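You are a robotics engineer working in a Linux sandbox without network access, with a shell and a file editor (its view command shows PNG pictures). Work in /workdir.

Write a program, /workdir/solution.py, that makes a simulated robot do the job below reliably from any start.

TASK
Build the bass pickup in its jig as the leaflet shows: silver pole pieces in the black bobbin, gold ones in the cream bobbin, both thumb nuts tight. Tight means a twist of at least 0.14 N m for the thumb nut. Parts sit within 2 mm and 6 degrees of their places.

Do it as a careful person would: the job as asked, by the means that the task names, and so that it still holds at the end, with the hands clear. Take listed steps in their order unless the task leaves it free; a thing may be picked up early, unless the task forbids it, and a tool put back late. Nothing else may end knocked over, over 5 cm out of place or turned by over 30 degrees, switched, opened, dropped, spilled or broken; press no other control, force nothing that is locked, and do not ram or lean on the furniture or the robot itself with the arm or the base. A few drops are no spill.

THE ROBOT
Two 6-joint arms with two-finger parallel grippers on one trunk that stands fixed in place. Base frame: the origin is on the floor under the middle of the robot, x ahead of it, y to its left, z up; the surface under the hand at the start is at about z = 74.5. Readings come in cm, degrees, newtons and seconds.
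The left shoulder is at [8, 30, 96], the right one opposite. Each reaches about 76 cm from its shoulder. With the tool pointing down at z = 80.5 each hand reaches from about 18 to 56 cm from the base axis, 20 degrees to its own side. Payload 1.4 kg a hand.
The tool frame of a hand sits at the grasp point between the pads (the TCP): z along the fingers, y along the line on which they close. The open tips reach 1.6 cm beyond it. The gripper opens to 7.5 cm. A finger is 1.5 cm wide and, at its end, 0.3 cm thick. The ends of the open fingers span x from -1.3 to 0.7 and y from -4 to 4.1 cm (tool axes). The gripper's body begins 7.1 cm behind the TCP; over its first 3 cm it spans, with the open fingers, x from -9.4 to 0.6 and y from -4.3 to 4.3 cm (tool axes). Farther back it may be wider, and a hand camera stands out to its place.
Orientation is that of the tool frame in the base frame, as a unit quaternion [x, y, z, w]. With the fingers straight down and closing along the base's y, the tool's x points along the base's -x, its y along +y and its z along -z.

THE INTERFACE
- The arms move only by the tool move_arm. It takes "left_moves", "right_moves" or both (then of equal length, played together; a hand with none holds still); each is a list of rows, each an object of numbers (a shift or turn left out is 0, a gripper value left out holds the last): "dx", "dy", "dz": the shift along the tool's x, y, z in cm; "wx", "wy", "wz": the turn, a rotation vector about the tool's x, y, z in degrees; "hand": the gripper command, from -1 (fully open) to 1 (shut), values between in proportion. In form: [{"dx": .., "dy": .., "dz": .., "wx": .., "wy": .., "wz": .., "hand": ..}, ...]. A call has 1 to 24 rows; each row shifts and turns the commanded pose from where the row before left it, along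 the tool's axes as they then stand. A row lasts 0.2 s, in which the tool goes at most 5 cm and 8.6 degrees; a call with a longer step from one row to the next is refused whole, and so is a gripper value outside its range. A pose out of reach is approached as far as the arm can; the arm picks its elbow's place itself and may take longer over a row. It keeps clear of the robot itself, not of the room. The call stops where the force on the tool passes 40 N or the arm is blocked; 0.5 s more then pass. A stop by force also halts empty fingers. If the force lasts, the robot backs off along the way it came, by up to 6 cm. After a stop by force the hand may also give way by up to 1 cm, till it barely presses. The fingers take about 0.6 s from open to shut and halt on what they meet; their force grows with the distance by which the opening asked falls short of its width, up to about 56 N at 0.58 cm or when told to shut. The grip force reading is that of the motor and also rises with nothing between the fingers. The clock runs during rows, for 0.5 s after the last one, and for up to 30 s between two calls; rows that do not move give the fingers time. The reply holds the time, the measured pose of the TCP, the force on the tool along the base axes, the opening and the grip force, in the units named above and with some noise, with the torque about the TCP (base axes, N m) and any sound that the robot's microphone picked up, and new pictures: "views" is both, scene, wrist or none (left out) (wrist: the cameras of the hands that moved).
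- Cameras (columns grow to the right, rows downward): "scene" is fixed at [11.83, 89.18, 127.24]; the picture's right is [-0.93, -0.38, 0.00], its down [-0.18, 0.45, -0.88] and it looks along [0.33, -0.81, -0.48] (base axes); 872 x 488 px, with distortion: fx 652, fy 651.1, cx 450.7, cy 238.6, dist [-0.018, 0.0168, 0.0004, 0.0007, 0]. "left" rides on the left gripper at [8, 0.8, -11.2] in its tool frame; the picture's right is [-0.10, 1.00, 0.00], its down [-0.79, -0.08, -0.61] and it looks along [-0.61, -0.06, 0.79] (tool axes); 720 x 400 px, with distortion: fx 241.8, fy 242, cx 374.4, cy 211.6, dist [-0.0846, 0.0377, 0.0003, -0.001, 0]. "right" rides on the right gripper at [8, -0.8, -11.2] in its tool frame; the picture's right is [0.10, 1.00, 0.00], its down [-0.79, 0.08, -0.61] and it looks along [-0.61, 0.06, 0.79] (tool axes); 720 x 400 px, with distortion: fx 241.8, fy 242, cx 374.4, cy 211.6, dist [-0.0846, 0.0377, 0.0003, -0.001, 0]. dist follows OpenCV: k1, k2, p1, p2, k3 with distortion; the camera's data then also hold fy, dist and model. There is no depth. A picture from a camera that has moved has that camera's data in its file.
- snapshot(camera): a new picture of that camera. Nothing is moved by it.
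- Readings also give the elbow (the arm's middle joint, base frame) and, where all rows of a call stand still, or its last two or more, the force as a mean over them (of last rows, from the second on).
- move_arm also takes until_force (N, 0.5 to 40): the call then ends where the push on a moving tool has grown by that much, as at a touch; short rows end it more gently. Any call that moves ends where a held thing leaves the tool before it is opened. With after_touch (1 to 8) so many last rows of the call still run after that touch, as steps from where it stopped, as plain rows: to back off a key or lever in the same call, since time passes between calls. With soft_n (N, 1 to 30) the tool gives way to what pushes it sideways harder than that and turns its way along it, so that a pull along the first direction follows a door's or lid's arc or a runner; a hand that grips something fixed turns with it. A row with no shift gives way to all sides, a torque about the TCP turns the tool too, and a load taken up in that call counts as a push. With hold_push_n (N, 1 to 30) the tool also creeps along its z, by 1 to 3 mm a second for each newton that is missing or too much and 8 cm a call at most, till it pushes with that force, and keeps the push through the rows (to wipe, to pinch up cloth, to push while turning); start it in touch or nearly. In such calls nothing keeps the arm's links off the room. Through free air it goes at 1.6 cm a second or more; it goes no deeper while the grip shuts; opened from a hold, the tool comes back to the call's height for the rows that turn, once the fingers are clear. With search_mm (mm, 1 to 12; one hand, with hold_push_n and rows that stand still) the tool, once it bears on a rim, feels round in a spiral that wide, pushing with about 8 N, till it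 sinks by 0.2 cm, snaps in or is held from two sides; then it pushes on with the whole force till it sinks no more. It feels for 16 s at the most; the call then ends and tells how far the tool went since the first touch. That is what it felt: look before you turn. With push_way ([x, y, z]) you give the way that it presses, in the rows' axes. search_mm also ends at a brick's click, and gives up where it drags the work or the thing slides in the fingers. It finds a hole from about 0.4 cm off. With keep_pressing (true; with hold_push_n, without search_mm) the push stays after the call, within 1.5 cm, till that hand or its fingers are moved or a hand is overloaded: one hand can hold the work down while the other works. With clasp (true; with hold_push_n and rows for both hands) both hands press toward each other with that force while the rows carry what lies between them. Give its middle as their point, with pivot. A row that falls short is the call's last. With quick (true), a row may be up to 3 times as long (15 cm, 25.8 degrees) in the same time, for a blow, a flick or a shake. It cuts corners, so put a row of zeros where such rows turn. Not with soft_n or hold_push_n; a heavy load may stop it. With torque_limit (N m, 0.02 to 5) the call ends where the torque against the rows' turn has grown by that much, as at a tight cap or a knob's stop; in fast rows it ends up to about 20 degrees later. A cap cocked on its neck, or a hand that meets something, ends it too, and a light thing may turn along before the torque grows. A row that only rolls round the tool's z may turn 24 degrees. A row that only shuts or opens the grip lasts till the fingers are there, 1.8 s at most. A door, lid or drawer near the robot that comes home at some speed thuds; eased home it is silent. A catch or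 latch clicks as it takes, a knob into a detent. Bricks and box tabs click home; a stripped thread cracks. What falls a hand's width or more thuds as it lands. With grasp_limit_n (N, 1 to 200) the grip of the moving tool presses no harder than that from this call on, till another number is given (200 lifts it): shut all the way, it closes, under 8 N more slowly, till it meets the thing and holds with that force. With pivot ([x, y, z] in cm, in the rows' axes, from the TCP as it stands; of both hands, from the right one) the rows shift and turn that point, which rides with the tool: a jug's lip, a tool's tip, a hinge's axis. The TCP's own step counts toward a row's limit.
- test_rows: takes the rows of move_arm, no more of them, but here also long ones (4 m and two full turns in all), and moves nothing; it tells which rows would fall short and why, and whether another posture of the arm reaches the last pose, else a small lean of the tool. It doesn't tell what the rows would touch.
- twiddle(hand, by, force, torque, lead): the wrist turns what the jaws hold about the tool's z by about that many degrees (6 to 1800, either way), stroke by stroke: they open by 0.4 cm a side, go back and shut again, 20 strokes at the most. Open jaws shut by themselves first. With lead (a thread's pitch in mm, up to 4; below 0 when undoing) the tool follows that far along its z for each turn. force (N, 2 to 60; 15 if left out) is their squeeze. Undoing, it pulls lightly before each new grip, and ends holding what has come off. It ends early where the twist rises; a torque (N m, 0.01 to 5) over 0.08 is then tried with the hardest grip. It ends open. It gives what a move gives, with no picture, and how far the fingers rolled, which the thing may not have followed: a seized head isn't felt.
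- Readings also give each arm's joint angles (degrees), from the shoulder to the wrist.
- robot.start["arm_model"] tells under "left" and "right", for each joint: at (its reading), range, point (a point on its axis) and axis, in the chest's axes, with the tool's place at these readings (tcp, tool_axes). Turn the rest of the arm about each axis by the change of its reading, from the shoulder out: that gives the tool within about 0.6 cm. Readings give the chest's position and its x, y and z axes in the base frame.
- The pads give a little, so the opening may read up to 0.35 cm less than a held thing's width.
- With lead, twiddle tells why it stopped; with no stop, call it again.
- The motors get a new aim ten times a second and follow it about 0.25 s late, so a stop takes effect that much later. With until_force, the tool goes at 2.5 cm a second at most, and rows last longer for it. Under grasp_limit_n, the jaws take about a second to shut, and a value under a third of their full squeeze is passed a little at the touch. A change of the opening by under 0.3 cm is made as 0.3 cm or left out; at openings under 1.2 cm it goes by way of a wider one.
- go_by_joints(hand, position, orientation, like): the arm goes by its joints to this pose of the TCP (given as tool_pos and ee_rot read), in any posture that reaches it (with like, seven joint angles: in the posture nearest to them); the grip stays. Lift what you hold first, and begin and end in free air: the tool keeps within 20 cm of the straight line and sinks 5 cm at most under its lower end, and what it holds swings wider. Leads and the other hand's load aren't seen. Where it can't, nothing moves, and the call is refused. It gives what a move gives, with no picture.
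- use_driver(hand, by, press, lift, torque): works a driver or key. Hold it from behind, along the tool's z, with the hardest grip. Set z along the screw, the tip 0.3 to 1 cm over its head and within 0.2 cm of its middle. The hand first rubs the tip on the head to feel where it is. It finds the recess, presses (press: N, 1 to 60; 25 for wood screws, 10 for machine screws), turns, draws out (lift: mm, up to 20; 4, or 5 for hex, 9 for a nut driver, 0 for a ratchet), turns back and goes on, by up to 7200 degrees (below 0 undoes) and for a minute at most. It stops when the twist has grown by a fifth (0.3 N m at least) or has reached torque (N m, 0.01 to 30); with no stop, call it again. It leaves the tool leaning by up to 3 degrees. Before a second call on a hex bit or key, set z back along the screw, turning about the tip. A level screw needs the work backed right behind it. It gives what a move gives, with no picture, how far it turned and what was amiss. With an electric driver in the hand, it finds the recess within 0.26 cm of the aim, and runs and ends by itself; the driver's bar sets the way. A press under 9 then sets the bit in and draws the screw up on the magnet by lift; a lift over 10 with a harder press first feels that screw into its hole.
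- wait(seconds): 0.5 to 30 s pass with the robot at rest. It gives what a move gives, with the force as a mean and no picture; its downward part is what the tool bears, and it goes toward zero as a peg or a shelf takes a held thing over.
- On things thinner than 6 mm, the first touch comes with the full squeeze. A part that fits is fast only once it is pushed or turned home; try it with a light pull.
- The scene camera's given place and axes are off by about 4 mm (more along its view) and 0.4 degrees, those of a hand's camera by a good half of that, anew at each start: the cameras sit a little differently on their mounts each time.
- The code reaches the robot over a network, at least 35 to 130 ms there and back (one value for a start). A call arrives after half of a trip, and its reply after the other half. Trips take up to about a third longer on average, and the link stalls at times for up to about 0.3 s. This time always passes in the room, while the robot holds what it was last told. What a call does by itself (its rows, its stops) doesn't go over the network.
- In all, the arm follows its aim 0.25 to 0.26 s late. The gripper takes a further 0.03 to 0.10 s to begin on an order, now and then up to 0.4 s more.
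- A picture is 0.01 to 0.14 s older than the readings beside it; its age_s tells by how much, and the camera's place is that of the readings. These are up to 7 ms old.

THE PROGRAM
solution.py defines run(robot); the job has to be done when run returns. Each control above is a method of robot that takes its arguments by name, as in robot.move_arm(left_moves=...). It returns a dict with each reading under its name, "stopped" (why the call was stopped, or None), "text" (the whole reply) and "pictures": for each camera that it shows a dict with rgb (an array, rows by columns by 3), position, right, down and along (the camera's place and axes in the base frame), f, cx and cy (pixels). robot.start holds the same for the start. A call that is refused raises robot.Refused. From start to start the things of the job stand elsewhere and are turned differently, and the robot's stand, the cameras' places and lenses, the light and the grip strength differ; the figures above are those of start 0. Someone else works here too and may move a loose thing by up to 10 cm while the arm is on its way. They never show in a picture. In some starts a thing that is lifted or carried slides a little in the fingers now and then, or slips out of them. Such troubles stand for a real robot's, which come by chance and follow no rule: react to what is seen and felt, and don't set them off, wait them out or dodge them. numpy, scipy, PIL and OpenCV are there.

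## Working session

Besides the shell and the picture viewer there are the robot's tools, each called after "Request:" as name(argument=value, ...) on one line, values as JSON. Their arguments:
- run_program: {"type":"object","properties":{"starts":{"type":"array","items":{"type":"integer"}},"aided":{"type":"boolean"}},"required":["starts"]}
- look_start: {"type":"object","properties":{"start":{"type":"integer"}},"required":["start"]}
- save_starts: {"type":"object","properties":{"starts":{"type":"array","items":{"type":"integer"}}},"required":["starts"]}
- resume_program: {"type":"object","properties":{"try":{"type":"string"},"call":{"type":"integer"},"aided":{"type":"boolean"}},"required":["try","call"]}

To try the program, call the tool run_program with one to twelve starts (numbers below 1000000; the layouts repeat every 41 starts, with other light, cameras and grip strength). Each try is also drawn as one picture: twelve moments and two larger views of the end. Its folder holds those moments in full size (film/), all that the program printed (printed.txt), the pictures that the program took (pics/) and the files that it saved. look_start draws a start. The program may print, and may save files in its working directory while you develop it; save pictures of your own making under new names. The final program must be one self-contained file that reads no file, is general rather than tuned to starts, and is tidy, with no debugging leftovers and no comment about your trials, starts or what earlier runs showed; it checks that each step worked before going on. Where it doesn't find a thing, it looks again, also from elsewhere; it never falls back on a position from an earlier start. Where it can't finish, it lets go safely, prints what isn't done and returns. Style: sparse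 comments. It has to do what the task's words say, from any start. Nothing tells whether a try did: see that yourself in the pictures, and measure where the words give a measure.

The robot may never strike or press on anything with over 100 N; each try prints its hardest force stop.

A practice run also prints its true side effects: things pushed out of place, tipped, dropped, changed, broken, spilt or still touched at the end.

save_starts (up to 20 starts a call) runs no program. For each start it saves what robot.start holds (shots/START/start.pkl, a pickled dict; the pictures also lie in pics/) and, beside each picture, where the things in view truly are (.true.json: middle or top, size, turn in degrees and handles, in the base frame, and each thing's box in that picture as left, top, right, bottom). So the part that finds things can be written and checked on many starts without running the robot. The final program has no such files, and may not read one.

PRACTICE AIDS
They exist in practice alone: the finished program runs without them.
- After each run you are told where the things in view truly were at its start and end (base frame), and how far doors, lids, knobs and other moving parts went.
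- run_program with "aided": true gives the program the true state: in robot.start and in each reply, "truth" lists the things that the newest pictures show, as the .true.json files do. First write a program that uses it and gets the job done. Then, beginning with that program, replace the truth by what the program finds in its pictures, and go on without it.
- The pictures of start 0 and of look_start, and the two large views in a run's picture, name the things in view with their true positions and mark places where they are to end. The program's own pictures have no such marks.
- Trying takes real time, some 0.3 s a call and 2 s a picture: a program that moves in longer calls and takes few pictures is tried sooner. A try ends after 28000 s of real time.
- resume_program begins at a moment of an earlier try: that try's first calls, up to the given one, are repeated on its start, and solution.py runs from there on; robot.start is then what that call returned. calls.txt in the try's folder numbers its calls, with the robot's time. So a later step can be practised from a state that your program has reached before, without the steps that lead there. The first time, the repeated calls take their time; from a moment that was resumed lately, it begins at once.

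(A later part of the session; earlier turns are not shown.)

Request:
run_program(starts=[1036,1037,1038,1039,1040,1041,1042,1043,1044,1045,1046,1047])

```text
start 1036: the program ran to its end; ended at 3985 s after 2511 calls; force stops 0; side effects: none; picture: runs/088_start1036/film.png
truly, at the start (base frame, cm): wound bobbin middle [38.3, 43.0, 76.0], turned 69.0 degrees; pole piece middle [45.5, 26.4, 76.5], turned 130.0 degrees; pole piece middle [36.7, -7.1, 76.5], turned 39.0 degrees; pole piece middle [42.2, 22.5, 76.5], turned 9.0 degrees; pole piece middle [40.0, 30.2, 76.5], turned -38.0 degrees; wound bobbin middle [58.5, 18.2, 76.0], turned 156.0 degrees; pole piece middle [40.4, -6.3, 76.5], turned 34.0 degrees; pole piece middle [30.7, 4.6, 75.6], turned -39.0 degrees; pole piece middle [41.0, -2.7, 76.5], turned -121.0 degrees; pole piece middle [33.0, 19.2, 75.6], turned 32.0 degrees; bass pickup cover middle [59.5, -0.8, 76.4], turned -14.0 degrees; thumb nut middle [47.4, 3.1, 76.5], turned 68.0 degrees; thumb nut middle [29.9, 14.2, 75.5], turned -27.0 degrees; pickup baseplate middle [49.5, 15.0, 78.2], turned -90.0 degrees; pickup kit board middle [49.5, 15.0, 76.1], turned -90.0 degrees; piano eighth octave c key middle [62.6, -47.5, 72.7], slid to -0.0 (shut 0.0, open 1.0)
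truly, at the end (base frame, cm): wound bobbin middle [48.4, 15.0, 78.3], turned 90.0 degrees; pole piece middle [45.5, 26.3, 76.5], turned 130.0 degrees; pole piece middle [36.7, -7.1, 76.5], turned 39.0 degrees; pole piece middle [42.2, 22.5, 76.5], turned 9.0 degrees; pole piece middle [40.0, 30.2, 76.5], turned -38.0 degrees; wound bobbin middle [50.7, 14.9, 78.3], turned -90.0 degrees; pole piece middle [50.7, 15.9, 78.8], turned 51.0 degrees; pole piece middle [50.7, 14.0, 78.8], turned 7.0 degrees; pole piece middle [50.7, 17.7, 78.8], turned 113.0 degrees; pole piece middle [50.7, 12.1, 78.8], turned 160.0 degrees; bass pickup cover middle [59.5, -0.8, 76.4], turned -14.0 degrees; thumb nut middle [47.3, 3.3, 76.5], turned 125.0 degrees; thumb nut middle [29.9, 14.2, 75.5], turned -27.0 degrees; yellow band t-shirt middle [51.2, 65.8, 78.0], its own corners (two of the hem, then the upper outer ends) [[55.4, 68.4, 74.6], [51.5, 64.7, 74.6], [39.9, 68.5, 74.6], [48.2, 69.4, 74.6]], the middle of its top edge [48.1, 67.9, 80.3], 16% lying open; pickup baseplate middle [49.5, 14.9, 78.2], turned -90.0 degrees
truly, parts that move: piano eighth octave c key slides from 0 (shut) to 10 (open) mm: -0 at the start, -0 to -0 on the way, -0 at the end; piano seventh octave b key slides from 0 (shut) to 10 (open) mm: -0 at the start, -0 to -0 on the way, -0 at the end; piano seventh octave a key slides from 0 (shut) to 10 (open) mm: -0 at the start, -0 to -0 on the way, -0 at the end; piano seventh octave a sharp key slides from 0 (shut) to 10 (open) mm: -0 at the start, -0 to -0 on the way, -0 at the end
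Trying again: the pole is not where it was put
Trying again: the pole is of the other colour
Trying again: the pole is out of the hands' reach
Trying again: the pole is out of the hands' reach
Trying again: no pole is to be found
Trying again: no pole is to be found
Trying again: no pole is to be found
Trying again: no pole is to be found
Trying again: no pole is to be found
Trying again: no pole is to be found
Trying again: no pole is to be found
Trying again: no pole is to be found
Trying again: no pole is to be found
Trying again: no pole is to be found
Not done: gold pole 4, silver pole 1, silver pole 2, silver pole 3, silver pole 4, cover, thumb nut 1, thumb nut 2

start 1037: the program ran to its end; ended at 1900 s after 1199 calls; force stops 0; side effects: none; picture: runs/088_start1037/film.png
truly, at the start (base frame, cm): wound bobbin middle [34.5, 27.1, 75.8], turned 15.0 degrees; pole piece middle [41.5, 36.1, 76.5], turned 163.0 degrees; pole piece middle [36.6, -7.9, 76.5], turned 123.0 degrees; pole piece middle [37.2, 17.1, 76.5], turned -127.0 degrees; pole piece middle [36.1, 43.7, 75.6], turned 84.0 degrees; wound bobbin middle [58.1, 16.1, 76.0], turned -74.0 degrees; pole piece middle [38.6, -0.4, 76.5], turned 31.0 degrees; pole piece middle [35.1, -21.2, 75.6], turned -124.0 degrees; pole piece middle [42.4, 3.7, 76.5], turned -116.0 degrees; pole piece middle [43.2, 17.0, 76.5], turned -164.0 degrees; bass pickup cover middle [60.5, -8.3, 76.4], turned -101.0 degrees; thumb nut middle [45.1, -20.1, 76.5], turned -179.0 degrees; thumb nut middle [47.6, -3.6, 76.5], turned 22.0 degrees; pickup baseplate middle [49.5, 10.0, 78.2], turned -90.0 degrees; pickup kit board middle [49.5, 10.0, 76.1], turned -90.0 degrees
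truly, at the end (base frame, cm): wound bobbin middle [48.3, 10.0, 78.3], turned -91.0 degrees; pole piece middle [48.3, 12.9, 78.8], turned 20.0 degrees; pole piece middle [48.2, 7.2, 78.8], turned 10.0 degrees; pole piece middle [48.2, 9.1, 78.8], turned 169.0 degrees; pole piece middle [48.3, 11.0, 78.8], turned -41.0 degrees; wound bobbin middle [50.6, 10.0, 78.3], turned -91.0 degrees; pole piece middle [50.7, 12.9, 78.8], turned -169.0 degrees; pole piece middle [50.6, 10.9, 78.8], turned -146.0 degrees; pole piece middle [50.6, 7.1, 78.8], turned 33.0 degrees; pole piece middle [50.6, 9.0, 78.8], turned 125.0 degrees; bass pickup cover middle [49.5, 10.1, 78.7], turned -91.0 degrees; thumb nut middle [49.4, 3.9, 79.5], turned 79.0 degrees; thumb nut middle [49.6, 16.1, 79.5], turned 81.0 degrees; yellow band t-shirt middle [51.2, 60.8, 78.0], its own corners (two of the hem, then the upper outer ends) [[55.4, 63.4, 74.6], [51.5, 59.7, 74.6], [39.9, 63.5, 74.6], [48.2, 64.4, 74.6]], the middle of its top edge [48.1, 62.9, 80.3], 16% lying open
truly, parts that move: piano eighth octave c key slides from 0 (shut) to 10 (open) mm: -0 at the start, -0 to -0 on the way, -0 at the end; piano seventh octave b key slides from 0 (shut) to 10 (open) mm: -0 at the start, -0 to -0 on the way, -0 at the end; piano seventh octave a key slides from 0 (shut) to 10 (open) mm: -0 at the start, -0 to -0 on the way, -0 at the end; piano seventh octave g key slides from 0 (shut) to 10 (open) mm: -0 at the start, -0 to -0 on the way, -0 at the end
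Trying again: the bobbin was missed by the fingers
Trying again: the bobbin is of the other colour
Trying again: the pole is not where it was
The pickup is built and both thumb nuts are tight.

start 1038: the program ran to its end; ended at 1604 s after 1106 calls; force stops 0; side effects: none; picture: runs/088_start1038/film.png
truly, at the start (base frame, cm): wound bobbin middle [35.5, 7.9, 76.0], turned -180.0 degrees; pole piece middle [37.9, 30.4, 75.6], turned 84.0 degrees; pole piece middle [35.1, -11.7, 75.6], turned -88.0 degrees; pole piece middle [47.7, 29.9, 75.6], turned 33.0 degrees; pole piece middle [43.3, 29.0, 75.6], turned -176.0 degrees; wound bobbin middle [62.3, 4.8, 76.0], turned 105.0 degrees; pole piece middle [42.1, -13.7, 76.5], turned 110.0 degrees; pole piece middle [38.5, -33.5, 76.5], turned 81.0 degrees; pole piece middle [35.3, -28.0, 75.6], turned -33.0 degrees; pole piece middle [42.5, 5.5, 76.5], turned 33.0 degrees; bass pickup cover middle [53.3, -22.4, 76.4], turned 86.0 degrees; thumb nut middle [46.5, -27.6, 76.4], turned 23.0 degrees; thumb nut middle [38.5, -37.4, 75.8], turned -59.0 degrees; pickup baseplate middle [49.5, -5.0, 78.2], turned -90.0 degrees; pickup kit board middle [49.5, -5.0, 76.1], turned -90.0 degrees; yellow band t-shirt middle [51.2, 45.8, 78.0], its own corners (two of the hem, then the upper outer ends) [[55.4, 48.4, 74.6], [51.5, 44.7, 74.6], [39.9, 48.5, 74.6], [48.2, 49.4, 74.6]], the middle of its top edge [48.0, 47.9, 80.3], 16% lying open
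truly, at the end (base frame, cm): pole piece middle [48.3, -4.1, 78.8], turned 55.0 degrees; pole piece middle [48.4, -2.2, 78.8], turned -9.0 degrees; pole piece middle [48.3, -7.9, 78.8], turned -39.0 degrees; pole piece middle [48.3, -6.0, 78.8], turned 123.0 degrees; pole piece middle [50.7, -2.3, 78.8], turned 55.0 degrees; pole piece middle [50.7, -4.2, 78.8], turned 145.0 degrees; pole piece middle [50.6, -8.0, 78.8], turned 122.0 degrees; pole piece middle [50.6, -6.1, 78.8], turned 55.0 degrees; bass pickup cover middle [49.5, -5.0, 78.7], turned 89.0 degrees; thumb nut middle [49.4, -11.2, 79.5], turned 124.0 degrees; thumb nut middle [49.6, 1.0, 79.5], turned 46.0 degrees; yellow band t-shirt middle [51.2, 45.8, 78.0], its own corners (two of the hem, then the upper outer ends) [[55.4, 48.4, 74.6], [51.5, 44.7, 74.6], [39.9, 48.5, 74.6], [48.2, 49.4, 74.6]], the middle of its top edge [48.0, 47.9, 80.3], 16% lying open
truly, parts that move: piano eighth octave c key slides from 0 (shut) to 10 (open) mm: -0 at the start, -0 to -0 on the way, -0 at the end
Trying again: stopped in row 3 (left hand): the held thing left the tool; the commanded pose is now the measured one
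The pickup is built and both thumb nuts are tight.

start 1039: the program ran to its end; ended at 1431 s after 961 calls; force stops 0; side effects: none; picture: runs/088_start1039/film.png
truly, at the start (base frame, cm): wound bobbin middle [39.2, 26.6, 76.0], turned 84.0 degrees; pole piece middle [39.0, 12.7, 76.5], turned 124.0 degrees; pole piece middle [31.8, -25.9, 75.6], turned 138.0 degrees; pole piece middle [48.5, 38.9, 75.6], turned 68.0 degrees; pole piece middle [36.1, 19.3, 76.5], turned 163.0 degrees; wound bobbin middle [62.3, 15.9, 76.0], turned -7.0 degrees; pole piece middle [27.3, -12.4, 75.6], turned 100.0 degrees; pole piece middle [29.9, -1.1, 75.6], turned -26.0 degrees; pole piece middle [41.4, -20.4, 76.5], turned 101.0 degrees; pole piece middle [42.5, 11.6, 76.5], turned -128.0 degrees; bass pickup cover middle [59.2, -2.3, 76.4], turned 96.0 degrees; thumb nut middle [35.8, -0.3, 75.8], turned 179.0 degrees; thumb nut middle [40.4, 5.4, 76.5], turned -171.0 degrees; pickup baseplate middle [49.5, 5.0, 78.2], turned -90.0 degrees; pickup kit board middle [49.5, 5.0, 76.1], turned -90.0 degrees; yellow band t-shirt middle [51.2, 55.8, 78.0], its own corners (two of the hem, then the upper outer ends) [[55.4, 58.4, 74.6], [51.5, 54.7, 74.6], [39.9, 58.5, 74.6], [48.2, 59.4, 74.6]], the middle of its top edge [48.0, 57.9, 80.3], 16% lying open
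truly, at the end (base frame, cm): wound bobbin middle [48.3, 4.9, 78.3], turned 89.0 degrees; pole piece middle [48.4, 7.8, 78.8], turned 124.0 degrees; pole piece middle [48.3, 2.1, 78.8], turned -12.0 degrees; pole piece middle [48.3, 4.0, 78.8], turned -128.0 degrees; pole piece middle [48.3, 5.9, 78.8], turned -124.0 degrees; wound bobbin middle [50.7, 4.9, 78.3], turned -91.0 degrees; pole piece middle [50.6, 4.0, 78.8], turned 146.0 degrees; pole piece middle [50.7, 5.9, 78.8], turned 56.0 degrees; pole piece middle [50.6, 2.1, 78.8], turned 123.0 degrees; pole piece middle [50.7, 7.8, 78.8], turned 100.0 degrees; bass pickup cover middle [49.5, 5.0, 78.7], turned 89.0 degrees; thumb nut middle [49.4, -1.1, 79.5], turned 170.0 degrees; thumb nut middle [49.6, 11.1, 79.5], turned 76.0 degrees; yellow band t-shirt middle [51.2, 55.8, 78.0], its own corners (two of the hem, then the upper outer ends) [[55.4, 58.4, 74.6], [51.5, 54.7, 74.6], [39.9, 58.5, 74.6], [48.2, 59.4, 74.6]], the middle of its top edge [48.0, 57.9, 80.3], 16% lying open
truly, parts that move: piano eighth octave c key slides from 0 (shut) to 10 (open) mm: -0 at the start, -0 to -0 on the way, -0 at the end
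The pickup is built and both thumb nuts are tight.

start 1040: the program ran to its end; ended at 1543 s after 1065 calls; force stops 0; side effects: none; picture: runs/088_start1040/film.png
truly, at the start (base frame, cm): wound bobbin middle [47.7, 34.8, 75.6], turned 134.0 degrees; pole piece middle [38.3, 7.9, 75.6], turned -97.0 degrees; pole piece middle [50.8, -25.2, 76.5], turned 144.0 degrees; pole piece middle [45.4, 22.5, 75.6], turned -5.0 degrees; pole piece middle [49.2, 12.9, 76.5], turned -48.0 degrees; wound bobbin middle [65.4, 11.6, 76.0], turned 164.0 degrees; pole piece middle [46.3, -33.2, 75.0], turned 2.0 degrees; pole piece middle [46.6, -25.7, 76.5], turned 76.0 degrees; pole piece middle [49.9, -16.6, 76.5], turned -25.0 degrees; pole piece middle [56.8, 34.8, 75.6], turned -52.0 degrees; bass pickup cover middle [68.4, -9.1, 76.4], turned -71.0 degrees; thumb nut middle [46.9, -2.7, 76.5], turned -161.0 degrees; thumb nut middle [48.8, -35.7, 75.5], turned 107.0 degrees; pickup baseplate middle [59.5, 0.0, 78.2], turned -90.0 degrees; pickup kit board middle [59.5, 0.0, 76.1], turned -90.0 degrees
truly, at the end (base frame, cm): pole piece middle [58.3, 2.8, 78.8], turned -12.0 degrees; pole piece middle [58.3, 0.9, 78.8], turned -113.0 degrees; pole piece middle [58.3, -1.0, 78.8], turned -21.0 degrees; pole piece middle [58.3, -2.9, 78.8], turned -58.0 degrees; pole piece middle [60.7, -2.9, 78.8], turned -60.0 degrees; pole piece middle [60.7, -1.0, 78.8], turned -169.0 degrees; pole piece middle [60.7, 0.9, 78.8], turned 18.0 degrees; pole piece middle [60.7, 2.8, 78.8], turned -54.0 degrees; bass pickup cover middle [59.4, 0.0, 78.7], turned -91.0 degrees; thumb nut middle [59.4, -6.2, 79.5], turned 69.0 degrees; thumb nut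 middle [59.5, 6.0, 79.5], turned -120.0 degrees; yellow band t-shirt middle [61.2, 50.8, 78.0], its own corners (two of the hem, then the upper outer ends) [[65.4, 53.4, 74.6], [61.5, 49.7, 74.6], [49.9, 53.5, 74.6], [58.2, 54.4, 74.6]], the middle of its top edge [58.0, 52.9, 80.3], 16% lying open
truly, parts that move: piano seventh octave a key slides from 0 (shut) to 10 (open) mm: -0 at the start, -0 to -0 on the way, -0 at the end; piano eighth octave c key slides from 0 (shut) to 10 (open) mm: -0 at the start, -0 to -0 on the way, -0 at the end; piano seventh octave g sharp key slides from 0 (shut) to 10 (open) mm: -0 at the start, -0 to -0 on the way, -0 at the end; piano seventh octave b key slides from 0 (shut) to 10 (open) mm: -0 at the start, -0 to -0 on the way, -0 at the end
The pickup is built and both thumb nuts are tight.

start 1041: the program ran to its end; ended at 1727 s after 1211 calls; force stops 0; side effects: none; picture: runs/088_start1041/film.png
truly, at the start (base frame, cm): wound bobbin middle [39.4, 8.3, 75.8], turned 132.0 degrees; pole piece middle [41.7, 27.6, 76.5], turned -90.0 degrees; pole piece middle [47.2, -32.3, 75.0], turned 176.0 degrees; pole piece middle [40.8, 39.2, 75.6], turned 171.0 degrees; pole piece middle [44.5, 34.5, 75.6], turned 107.0 degrees; wound bobbin middle [66.9, 6.2, 76.0], turned -20.0 degrees; pole piece middle [45.8, -16.2, 76.5], turned 30.0 degrees; pole piece middle [45.0, -7.8, 76.5], turned 136.0 degrees; pole piece middle [42.1, -26.7, 76.5], turned -146.0 degrees; pole piece middle [56.5, 10.4, 76.5], turned -122.0 degrees; bass pickup cover middle [62.0, -20.0, 76.4], turned -95.0 degrees; thumb nut middle [54.1, -22.5, 76.5], turned 119.0 degrees; thumb nut middle [52.0, -28.7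, 76.5], turned -4.0 degrees; pickup baseplate middle [54.5, 0.0, 78.2], turned -90.0 degrees; pickup kit board middle [54.5, 0.0, 76.1], turned -90.0 degrees
truly, at the end (base frame, cm): wound bobbin middle [53.3, 0.0, 78.3], turned -91.0 degrees; pole piece middle [53.3, -2.9, 78.8], turned 149.0 degrees; pole piece middle [53.3, 2.8, 78.8], turned -43.0 degrees; pole piece middle [53.3, -1.0, 78.8], turned 69.0 degrees; pole piece middle [53.3, 0.9, 78.8], turned 68.0 degrees; wound bobbin middle [55.7, -0.1, 78.3], turned 90.0 degrees; pole piece middle [55.6, -2.9, 78.8], turned 166.0 degrees; pole piece middle [55.7, -1.0, 78.8], turned 83.0 degrees; pole piece middle [55.7, 2.8, 78.8], turned 81.0 degrees; pole piece middle [55.7, 0.9, 78.8], turned -124.0 degrees; bass pickup cover middle [54.5, 0.0, 78.7], turned -91.0 degrees; thumb nut middle [54.4, -6.2, 79.5], turned 179.0 degrees; thumb nut middle [54.5, 6.0, 79.5], turned 76.0 degrees; yellow band t-shirt middle [56.2, 50.8, 78.0], its own corners (two of the hem, then the upper outer ends) [[60.4, 53.4, 74.6], [56.5, 49.7, 74.6], [44.9, 53.5, 74.6], [53.2, 54.4, 74.6]], the middle of its top edge [53.0, 52.9, 80.3], 16% lying open
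truly, parts that move: piano eighth octave c key slides from 0 (shut) to 10 (open) mm: -0 at the start, -0 to -0 on the way, -0 at the end; piano seventh octave g key slides from 0 (shut) to 10 (open) mm: -0 at the start, -0 to -0 on the way, -0 at the end; piano seventh octave b key slides from 0 (shut) to 10 (open) mm: -0 at the start, -0 to -0 on the way, -0 at the end; piano seventh octave a key slides from 0 (shut) to 10 (open) mm: -0 at the start, -0 to -0 on the way, -0 at the end
Trying again: the bobbin is not where it was
Trying again: the pole will not go on
The pickup is built and both thumb nuts are tight.

start 1042: the program ran to its end; ended at 1533 s after 991 calls; force stops 0; side effects: none; picture: runs/088_start1042/film.png
truly, at the start (base frame, cm): wound bobbin middle [27.1, 20.1, 75.1], turned -118.0 degrees; pole piece middle [39.5, 1.7, 76.5], turned 0.0 degrees; pole piece middle [38.6, -18.5, 76.5], turned 76.0 degrees; pole piece middle [42.7, -0.9, 76.5], turned 175.0 degrees; pole piece middle [36.3, 5.7, 76.5], turned -102.0 degrees; wound bobbin middle [57.1, 2.5, 76.0], turned 126.0 degrees; pole piece middle [29.3, -26.4, 75.6], turned 135.0 degrees; pole piece middle [39.4, -26.2, 76.5], turned -59.0 degrees; pole piece middle [36.9, -16.0, 76.5], turned -64.0 degrees; pole piece middle [36.2, 9.6, 76.5], turned -50.0 degrees; bass pickup cover middle [57.6, -20.3, 76.4], turned -2.0 degrees; thumb nut middle [49.1, -31.7, 76.5], turned 73.0 degrees; thumb nut middle [40.2, -10.9, 76.5], turned -71.0 degrees; pickup baseplate middle [49.5, -5.0, 78.2], turned -90.0 degrees; pickup kit board middle [49.5, -5.0, 76.1], turned -90.0 degrees
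truly, at the end (base frame, cm): wound bobbin middle [48.4, -5.1, 78.3], turned 89.0 degrees; pole piece middle [48.3, -7.9, 78.8], turned -6.0 degrees; pole piece middle [48.4, -4.1, 78.8], turned 78.0 degrees; pole piece middle [48.4, -2.2, 78.8], turned 168.0 degrees; pole piece middle [48.3, -6.0, 78.8], turned -125.0 degrees; pole piece middle [50.7, -6.0, 78.8], turned 88.0 degrees; pole piece middle [50.7, -7.9, 78.8], turned 179.0 degrees; pole piece middle [50.7, -4.1, 78.8], turned -125.0 degrees; pole piece middle [50.8, -2.2, 78.8], turned 10.0 degrees; bass pickup cover middle [49.5, -5.0, 78.7], turned 89.0 degrees; thumb nut middle [49.6, 1.0, 79.5], turned 42.0 degrees; thumb nut middle [49.4, -11.2, 79.5], turned 124.0 degrees; yellow band t-shirt middle [51.2, 45.8, 78.0], its own corners (two of the hem, then the upper outer ends) [[55.4, 48.4, 74.6], [51.5, 44.7, 74.6], [39.9, 48.5, 74.6], [48.2, 49.4, 74.6]], the middle of its top edge [48.0, 47.9, 80.3], 16% lying open
Trying again: the pole cannot be reached
The pickup is built and both thumb nuts are tight.

start 1043: the program ran to its end; ended at 1694 s after 1220 calls; force stops 0; side effects: none; picture: runs/088_start1043/film.png
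truly, at the start (base frame, cm): wound bobbin middle [44.6, 11.6, 75.8], turned -117.0 degrees; pole piece middle [53.4, 3.7, 76.5], turned 39.0 degrees; pole piece middle [48.9, -31.8, 76.5], turned 109.0 degrees; pole piece middle [48.6, 31.1, 75.6], turned -79.0 degrees; pole piece middle [47.4, 22.2, 76.5], turned 71.0 degrees; wound bobbin middle [69.2, 5.9, 76.0], turned -158.0 degrees; pole piece middle [48.5, -22.7, 76.5], turned -37.0 degrees; pole piece middle [46.5, -12.7, 76.5], turned -117.0 degrees; pole piece middle [37.6, -15.9, 75.6], turned -122.0 degrees; pole piece middle [60.8, 8.3, 76.5], turned 5.0 degrees; bass pickup cover middle [64.4, -20.6, 76.4], turned 0.0 degrees; thumb nut middle [49.8, -38.2, 75.6], turned 36.0 degrees; thumb nut middle [57.0, -33.6, 76.5], turned 10.0 degrees; yellow band t-shirt middle [61.2, 45.8, 78.0], its own corners (two of the hem, then the upper outer ends) [[65.4, 48.4, 74.6], [61.5, 44.7, 74.6], [49.9, 48.5, 74.6], [58.2, 49.4, 74.6]], the middle of its top edge [58.0, 47.9, 80.3], 16% lying open
truly, at the end (base frame, cm): wound bobbin middle [58.2, -5.1, 78.3], turned 89.0 degrees; pole piece middle [58.2, -6.0, 78.8], turned 94.0 degrees; pole piece middle [58.2, -4.1, 78.8], turned 78.0 degrees; pole piece middle [58.2, -2.2, 78.8], turned -6.0 degrees; pole piece middle [58.2, -7.9, 78.8], turned 41.0 degrees; wound bobbin middle [60.6, -5.1, 78.3], turned 89.0 degrees; pole piece middle [60.6, -4.2, 78.8], turned -80.0 degrees; pole piece middle [60.6, -8.0, 78.8], turned 145.0 degrees; pole piece middle [60.6, -2.3, 78.8], turned 168.0 degrees; pole piece middle [60.6, -6.1, 78.8], turned 38.0 degrees; bass pickup cover middle [59.3, -5.0, 78.7], turned -91.0 degrees; thumb nut middle [59.4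, 1.0, 79.5], turned 179.0 degrees; thumb nut middle [59.3, -11.2, 79.5], turned 132.0 degrees; yellow band t-shirt middle [61.2, 45.8, 78.0], its own corners (two of the hem, then the upper outer ends) [[65.4, 48.4, 74.6], [61.5, 44.7, 74.6], [49.9, 48.5, 74.6], [58.2, 49.4, 74.6]], the middle of its top edge [58.0, 47.9, 80.3], 16% lying open
truly, parts that move: piano eighth octave c key slides from 0 (shut) to 10 (open) mm: -0 at the start, -0 to -0 on the way, -0 at the end; piano seventh octave b key slides from 0 (shut) to 10 (open) mm: -0 at the start, -0 to -0 on the way, -0 at the end; piano seventh octave a key slides from 0 (shut) to 10 (open) mm: -0 at the start, -0 to -0 on the way, -0 at the end
The pickup is built and both thumb nuts are tight.

start 1044: the program ran to its end; ended at 1849 s after 1410 calls; force stops 0; side effects: none; picture: runs/088_start1044/film.png
truly, at the start (base frame, cm): wound bobbin middle [55.7, 14.0, 76.0], turned -97.0 degrees; pole piece middle [45.5, 25.2, 76.5], turned 150.0 degrees; pole piece middle [42.1, -18.9, 76.5], turned 68.0 degrees; pole piece middle [43.0, 3.4, 76.5], turned 105.0 degrees; pole piece middle [54.0, 7.0, 76.5], turned 78.0 degrees; wound bobbin middle [68.8, 10.6, 75.7], turned -90.0 degrees; pole piece middle [42.4, -15.8, 76.5], turned -42.0 degrees; pole piece middle [46.5, -33.3, 76.5], turned -156.0 degrees; pole piece middle [35.5, -17.0, 75.6], turned -134.0 degrees; pole piece middle [44.2, 9.0, 76.5], turned 176.0 degrees; bass pickup cover middle [63.3, -12.9, 76.4], turned 104.0 degrees; thumb nut middle [47.7, -8.5, 76.5], turned 174.0 degrees; thumb nut middle [50.7, -15.7, 76.5], turned 140.0 degrees; pickup baseplate middle [54.5, -5.0, 78.2], turned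 -90.0 degrees; pickup kit board middle [54.5, -5.0, 76.1], turned -90.0 degrees
truly, at the end (base frame, cm): pole piece middle [53.3, -2.2, 78.8], turned -80.0 degrees; pole piece middle [53.3, -4.1, 78.8], turned -96.0 degrees; pole piece middle [53.2, -7.8, 78.8], turned 78.0 degrees; pole piece middle [53.3, -6.0, 78.8], turned 129.0 degrees; pole piece middle [55.6, -6.0, 78.8], turned 57.0 degrees; pole piece middle [55.6, -7.9, 78.8], turned -147.0 degrees; pole piece middle [55.7, -4.1, 78.8], turned 10.0 degrees; pole piece middle [55.7, -2.2, 78.8], turned 174.0 degrees; bass pickup cover middle [54.4, -4.9, 78.7], turned 89.0 degrees; thumb nut middle [54.4, -11.1, 79.5], turned 173.0 degrees; thumb nut middle [54.5, 1.1, 79.5], turned 150.0 degrees; yellow band t-shirt middle [56.2, 45.8, 78.0], its own corners (two of the hem, then the upper outer ends) [[60.4, 48.4, 74.6], [56.5, 44.7, 74.6], [44.9, 48.5, 74.6], [53.2, 49.4, 74.6]], the middle of its top edge [53.0, 47.9, 80.3], 16% lying open
Trying again: the pole will not go on
The pickup is built and both thumb nuts are tight.

start 1045: the program ran to its end; ended at 1497 s after 976 calls; force stops 0; side effects: none; picture: runs/088_start1045/film.png
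truly, at the start (base frame, cm): wound bobbin middle [35.7, 44.3, 75.6], turned -49.0 degrees; pole piece middle [27.5, 23.5, 75.6], turned 83.0 degrees; pole piece middle [36.4, -8.7, 76.5], turned 145.0 degrees; pole piece middle [52.6, 22.6, 76.5], turned -108.0 degrees; pole piece middle [37.8, 27.7, 76.5], turned -127.0 degrees; wound bobbin middle [65.1, 22.9, 75.1], turned -98.0 degrees; pole piece middle [39.4, 1.3, 76.5], turned 64.0 degrees; pole piece middle [44.3, -22.0, 75.6], turned -12.0 degrees; pole piece middle [39.6, -10.0, 76.5], turned 100.0 degrees; pole piece middle [46.6, 20.2, 76.5], turned -62.0 degrees; bass pickup cover middle [57.0, -10.0, 76.4], turned -95.0 degrees; thumb nut middle [36.2, 13.9, 76.5], turned 161.0 degrees; thumb nut middle [46.6, -13.8, 76.5], turned -129.0 degrees; pickup baseplate middle [49.5, 10.0, 78.2], turned -90.0 degrees; pickup kit board middle [49.5, 10.0, 76.1], turned -90.0 degrees
truly, at the end (base frame, cm): wound bobbin middle [48.3, 10.0, 78.3], turned -91.0 degrees; pole piece middle [48.3, 7.2, 78.8], turned 30.0 degrees; pole piece middle [48.4, 12.9, 78.8], turned -105.0 degrees; pole piece middle [48.4, 11.0, 78.8], turned -130.0 degrees; pole piece middle [48.3, 9.1, 78.8], turned 168.0 degrees; wound bobbin middle [50.7, 10.0, 78.3], turned -91.0 degrees; pole piece middle [50.7, 12.8, 78.8], turned 78.0 degrees; pole piece middle [50.7, 9.0, 78.8], turned 102.0 degrees; pole piece middle [50.7, 10.9, 78.8], turned 122.0 degrees; pole piece middle [50.7, 7.2, 78.8], turned -72.0 degrees; bass pickup cover middle [49.6, 10.1, 78.7], turned -91.0 degrees; thumb nut middle [49.4, 3.9, 79.5], turned 99.0 degrees; thumb nut middle [49.6, 16.1, 79.5], turned 87.0 degrees; yellow band t-shirt middle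 [51.2, 60.8, 78.0], its own corners (two of the hem, then the upper outer ends) [[55.4, 63.4, 74.6], [51.5, 59.7, 74.6], [39.9, 63.5, 74.6], [48.2, 64.4, 74.6]], the middle of its top edge [48.1, 62.9, 80.3], 16% lying open
truly, parts that move: piano eighth octave c key slides from 0 (shut) to 10 (open) mm: -0 at the start, -0 to -0 on the way, -0 at the end; piano seventh octave b key slides from 0 (shut) to 10 (open) mm: -0 at the start, -0 to -0 on the way, -0 at the end
The pickup is built and both thumb nuts are tight.

start 1046: the program ran to its end; ended at 1580 s after 1102 calls; force stops 0; side effects: none; picture: runs/088_start1046/film.png
truly, at the start (base frame, cm): wound bobbin middle [39.1, 14.2, 75.6], turned 86.0 degrees; pole piece middle [51.1, 35.0, 75.6], turned -42.0 degrees; pole piece middle [41.2, -7.0, 76.5], turned 92.0 degrees; pole piece middle [32.1, 21.7, 75.6], turned -121.0 degrees; pole piece middle [45.9, 11.3, 76.5], turned -116.0 degrees; wound bobbin middle [62.6, -1.3, 76.0], turned 49.0 degrees; pole piece middle [42.2, -19.8, 76.5], turned -165.0 degrees; pole piece middle [39.8, -27.9, 75.0], turned 91.0 degrees; pole piece middle [45.5, -24.4, 76.5], turned 127.0 degrees; pole piece middle [52.9, 9.0, 76.5], turned 123.0 degrees; bass pickup cover middle [62.5, -16.0, 76.4], turned -67.0 degrees; thumb nut middle [52.2, -25.0, 76.5], turned -157.0 degrees; thumb nut middle [40.2, -34.0, 75.6], turned -146.0 degrees; pickup baseplate middle [54.5, 0.0, 78.2], turned -90.0 degrees; pickup kit board middle [54.5, 0.0, 76.1], turned -90.0 degrees
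truly, at the end (base frame, cm): wound bobbin middle [53.2, -0.1, 78.3], turned -91.0 degrees; pole piece middle [53.2, -2.9, 78.8], turned -95.0 degrees; pole piece middle [53.3, 2.8, 78.8], turned 23.0 degrees; pole piece middle [53.2, -1.0, 78.8], turned 135.0 degrees; pole piece middle [53.2, 0.9, 78.8], turned -161.0 degrees; pole piece middle [55.6, 0.8, 78.8], turned 135.0 degrees; pole piece middle [55.6, -3.0, 78.8], turned -64.0 degrees; pole piece middle [55.6, -1.1, 78.8], turned 97.0 degrees; pole piece middle [55.6, 2.7, 78.8], turned -102.0 degrees; bass pickup cover middle [54.4, 0.0, 78.7], turned -91.0 degrees; thumb nut middle [54.5, 6.0, 79.5], turned 175.0 degrees; thumb nut middle [54.3, -6.2, 79.5], turned 87.0 degrees; yellow band t-shirt middle [56.2, 50.8, 78.0], its own corners (two of the hem, then the upper outer ends) [[60.4, 53.4, 74.6], [56.5, 49.7, 74.6], [44.9, 53.5, 74.6], [53.2, 54.4, 74.6]], the middle of its top edge [53.0, 52.9, 80.3], 16% lying open
truly, parts that move: piano eighth octave c key slides from 0 (shut) to 10 (open) mm: -0 at the start, -0 to -0 on the way, -0 at the end; piano seventh octave b key slides from 0 (shut) to 10 (open) mm: -0 at the start, -0 to -0 on the way, -0 at the end
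The pickup is built and both thumb nuts are tight.

start 1047: the program ran to its end; ended at 1532 s after 1072 calls; force stops 0; side effects: none; picture: runs/088_start1047/film.png
truly, at the start (base frame, cm): wound bobbin middle [50.7, 24.0, 76.0], turned -97.0 degrees; pole piece middle [34.8, 25.6, 75.0], turned 86.0 degrees; pole piece middle [36.3, -4.6, 76.5], turned 45.0 degrees; pole piece middle [38.9, 13.7, 76.5], turned 73.0 degrees; pole piece middle [31.9, 19.1, 75.6], turned -68.0 degrees; wound bobbin middle [59.1, 6.1, 76.0], turned -148.0 degrees; pole piece middle [38.5, -22.6, 76.5], turned -4.0 degrees; pole piece middle [44.2, -5.9, 76.5], turned -134.0 degrees; pole piece middle [36.3, -11.4, 76.5], turned 75.0 degrees; pole piece middle [38.8, 28.9, 76.5], turned -151.0 degrees; bass pickup cover middle [57.0, -15.0, 76.4], turned -95.0 degrees; thumb nut middle [47.8, -24.0, 76.4], turned -116.0 degrees; thumb nut middle [40.9, 1.7, 76.5], turned -88.0 degrees; pickup baseplate middle [49.5, 5.0, 78.2], turned -90.0 degrees; pickup kit board middle [49.5, 5.0, 76.1], turned -90.0 degrees; yellow band t-shirt middle [51.2, 55.8, 78.0], its own corners (two of the hem, then the upper outer ends) [[55.4, 58.4, 74.6], [51.5, 54.7, 74.6], [39.9, 58.5, 74.6], [48.2, 59.4, 74.6]], the middle of its top edge [48.0, 57.9, 80.3], 16% lying open
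truly, at the end (base frame, cm): wound bobbin middle [48.3, 5.0, 78.3], turned -91.0 degrees; pole piece middle [48.4, 7.9, 78.8], turned 137.0 degrees; pole piece middle [48.3, 6.0, 78.8], turned 26.0 degrees; pole piece middle [48.3, 4.1, 78.8], turned 146.0 degrees; pole piece middle [48.3, 2.2, 78.8], turned -148.0 degrees; wound bobbin middle [50.7, 5.0, 78.3], turned -91.0 degrees; pole piece middle [50.8, 7.8, 78.8], turned -102.0 degrees; pole piece middle [50.6, 2.1, 78.8], turned -126.0 degrees; pole piece middle [50.7, 4.1, 78.8], turned -43.0 degrees; pole piece middle [50.7, 5.9, 78.8], turned -57.0 degrees; bass pickup cover middle [49.5, 5.1, 78.7], turned -91.0 degrees; thumb nut middle [49.6, 11.1, 79.5], turned 42.0 degrees; thumb nut middle [49.4, -1.1, 79.5], turned 80.0 degrees; yellow band t-shirt middle [51.2, 55.8, 78.0], its own corners (two of the hem, then the upper outer ends) [[55.4, 58.4, 74.6], [51.5, 54.7, 74.6], [39.9, 58.5, 74.6], [48.2, 59.4, 74.6]], the middle of its top edge [48.0, 57.9, 80.3], 16% lying open
truly, parts that move: piano eighth octave c key slides from 0 (shut) to 10 (open) mm: -0 at the start, -0 to -0 on the way, -0 at the end
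Trying again: the pole is not where it was
The pickup is built and both thumb nuts are tight.
```

```bash
cd /workdir; ls runs/088_start1036 | head; ls runs/088_start1036/pics | wc -l; cat runs/088_start1036/printed.txt; grep -n "not where it was put" -B40 -A40 solution.py | sed -n 1,140p
```

```text
calls.txt
film
film.png
pics
printed.txt
solution.py
2252
Trying again: the pole is not where it was put
Trying again: the pole is of the other colour
Trying again: the pole is out of the hands' reach
Trying again: the pole is out of the hands' reach
Trying again: no pole is to be found
Trying again: no pole is to be found
Trying again: no pole is to be found
Trying again: no pole is to be found
Trying again: no pole is to be found
Trying again: no pole is to be found
Trying again: no pole is to be found
Trying again: no pole is to be found
Trying again: no pole is to be found
Trying again: no pole is to be found
Not done: gold pole 4, silver pole 1, silver pole 2, silver pole 3, silver pole 4, cover, thumb nut 1, thumb nut 2
1876-    """Poses along a turn, about step degrees apart."""
1877-    gap = np.linalg.norm(twist(poses[1], poses[0])[:3])
1878-    shares = np.linspace(0, len(poses) - 1, 1 + math.ceil(gap * (len(poses) - 1) / step))[:-1]
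1879-    return [shifted(poses[int(s)], s % 1 * twist(poses[int(s) + 1], poses[int(s)])) for s in shares] + [poses[-1]]
1880-
1881-
1882-class Job(Bench):
1883-    """The steps of the leaflet."""
1884-
1885-    turned, jig_known = 0.0, False
1886-
1887-    def measure_jig(self):
1888-        """The baseplate has some play in the jig, so its studs and bobbins are measured again after each firm push."""
1889-        if self.jig_known:
1890-            return
1891-        views = self.views_of([T[:3, 3] * [1, 0.5, 1] for T in self.studs for _ in range(2)], 15, (-40, 40, 40, -40))
1892-        for k, T in enumerate(self.studs):
1893-            found, _, share = fit_part(STUD_POST, T, spread_in(np.eye(3), [0.1] * 3, (0.1, 0.1, 0.01)), views, 0.18, self.things(near=T))
1894-            self.studs[k] = found if share > 0.25 else T
1895-        for part in self.parts:
1896-            if part.fitted and part.shape is BOBBIN and not any(p.fitted for p in self.parts if p.shape is COVER):
1897-                T = self.plate @ frame(None, (math.copysign(ROW, part.pose[0, 3]), 0, 0.65))
1898-                part.pose = fit_part(BOBBIN, T, spread_in(np.eye(3), (0.1, 0.1, 0.3), (0.04, 0.04, 0.01)), views, 0.1, self.things(part, T))[0]
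1899-        self.jig_known = True
1900-
1901-    @property
1902-    def plate(self):
1903-        a, b = (T[:3, 3] for T in self.studs)
1904-        return frame(rot([0, 0, math.degrees(math.atan2(a[0] - b[0], b[1] - a[1]))]), (*(a + b)[:2] / 2, PLATE))
1905-
1906-    def see_in_jig(self, part, seat, guesses):
1907-        """Measures a part that has been let go in the jig, starting from guesses (pose, play of turns, play of shifts)."""
1908-        (rise, least), views, others = SEATED[part.shape.name], [], self.things(part, seat)
1909-        for sides in ((-40, 40), (70, 0, -70)):
1910-            views += self.views_of([seat[:3, 3]] * 3, 16, sides)
1911-            fits = [fit_part(part.shape, T, spread_in(np.eye(3), turn, shift), views, 2 * max(shift), others) for T, turn, shift in guesses]
1912-            T, _, share = fits[np.argmax([fit[2] - 0.04 * (k > 0) for k, fit in enumerate(fits)])]
1913-            if share > least and T[2, 3] < seat[2, 3] + rise:
1914-                break
1915-        if share < least:
1916:            raise Trouble(f"the {part.shape.name} is not where it was put")
1917-        part.pose, part.sharp = T, True
1918-        self.map_room()
1919-        if T[2, 3] > seat[2, 3] + rise:
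1920-            raise Trouble(f"the {part.shape.name} is not down in its place")
1921-
1922-    def guide(self, poses):
1923-        """Leads the held part slowly through these poses, as far as what it meets lets it."""
1924-        arm = self.holder
1925-        corners = [arm.pose] + [T @ inv(self.in_hand) for T in poses]
1926-        path = []
1927-        for a, b in zip(corners, corners[1:]):
1928-            d = twist(b, a)
1929-            n = 1 + int(np.linalg.norm(d[3:]) / 0.15 + np.linalg.norm(d[:3]) / 2)
1930-            path += [arm.joints_for(shifted(a, d * (k + 1) / n)) for k in range(n)]
1931-        self.check(arm.follow(path, free=False))
1932-
1933-    def fit_bobbin(self, part, x):
1934-        """Dips one corner into the pocket, slides it against the end rail and then the far rail, and lets the rest drop in."""
1935-        seat = self.plate @ frame(None, (x, 0, 0.65))
1936-        corner = frame(None, (1.1, -4.4, -0.65))
1937-        # The roll costs reach.
1938-        steepest = 10 if min(np.linalg.norm(seat[:2, 3] - arm.shoulder) for arm in self.arms.values()) < 65.5 else 6
1939-
1940-        def dipped(x, y, z, pitch, roll):
1941-            return seat @ corner @ frame(rot([pitch, min(roll, steepest), 0]), (x, y, z)) @ inv(corner)
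1942-
1943-        start = dipped(*DIP[0])
1944-        self.fetch(part, start)
1945-        way_up = inv(start) @ self.carry(start, 2.0)
1946-        for height in (0.7, 0.0):
1947-            self.see_held()
1948-            self.check(self.holder.line(raised(start, height) @ way_up @ inv(self.in_hand), 0.5))
1949-        self.guide([dipped(*step) @ way_up for step in DIP[1:]])
1950-        self.release(seat)
1951-        guesses = [(seat, (0.2, 0.3, 0.4), (0.06, 0.06, 0.015)), (raised(seat, 0.35), (1, 3, 2), (0.3, 0.3, 0.15))]
1952-        guesses += [(raised(seat, 0.2) @ frame(rot([0, s, 0])), (0.5, 1.5, 1), (0.25, 0.1, 0.04)) for s in (11, -11)]
1953-        guesses += [(raised(seat, 0.17) @ frame(rot([s, 0, 0])), (0.2, 0.3, 0.4), (0.06, 0.2, 0.015)) for s in (2.3, -2.3)]
1954-        self.see_in_jig(part, seat, guesses)
1955-
1956-    def rest_on_rim(self, view, pose):
```

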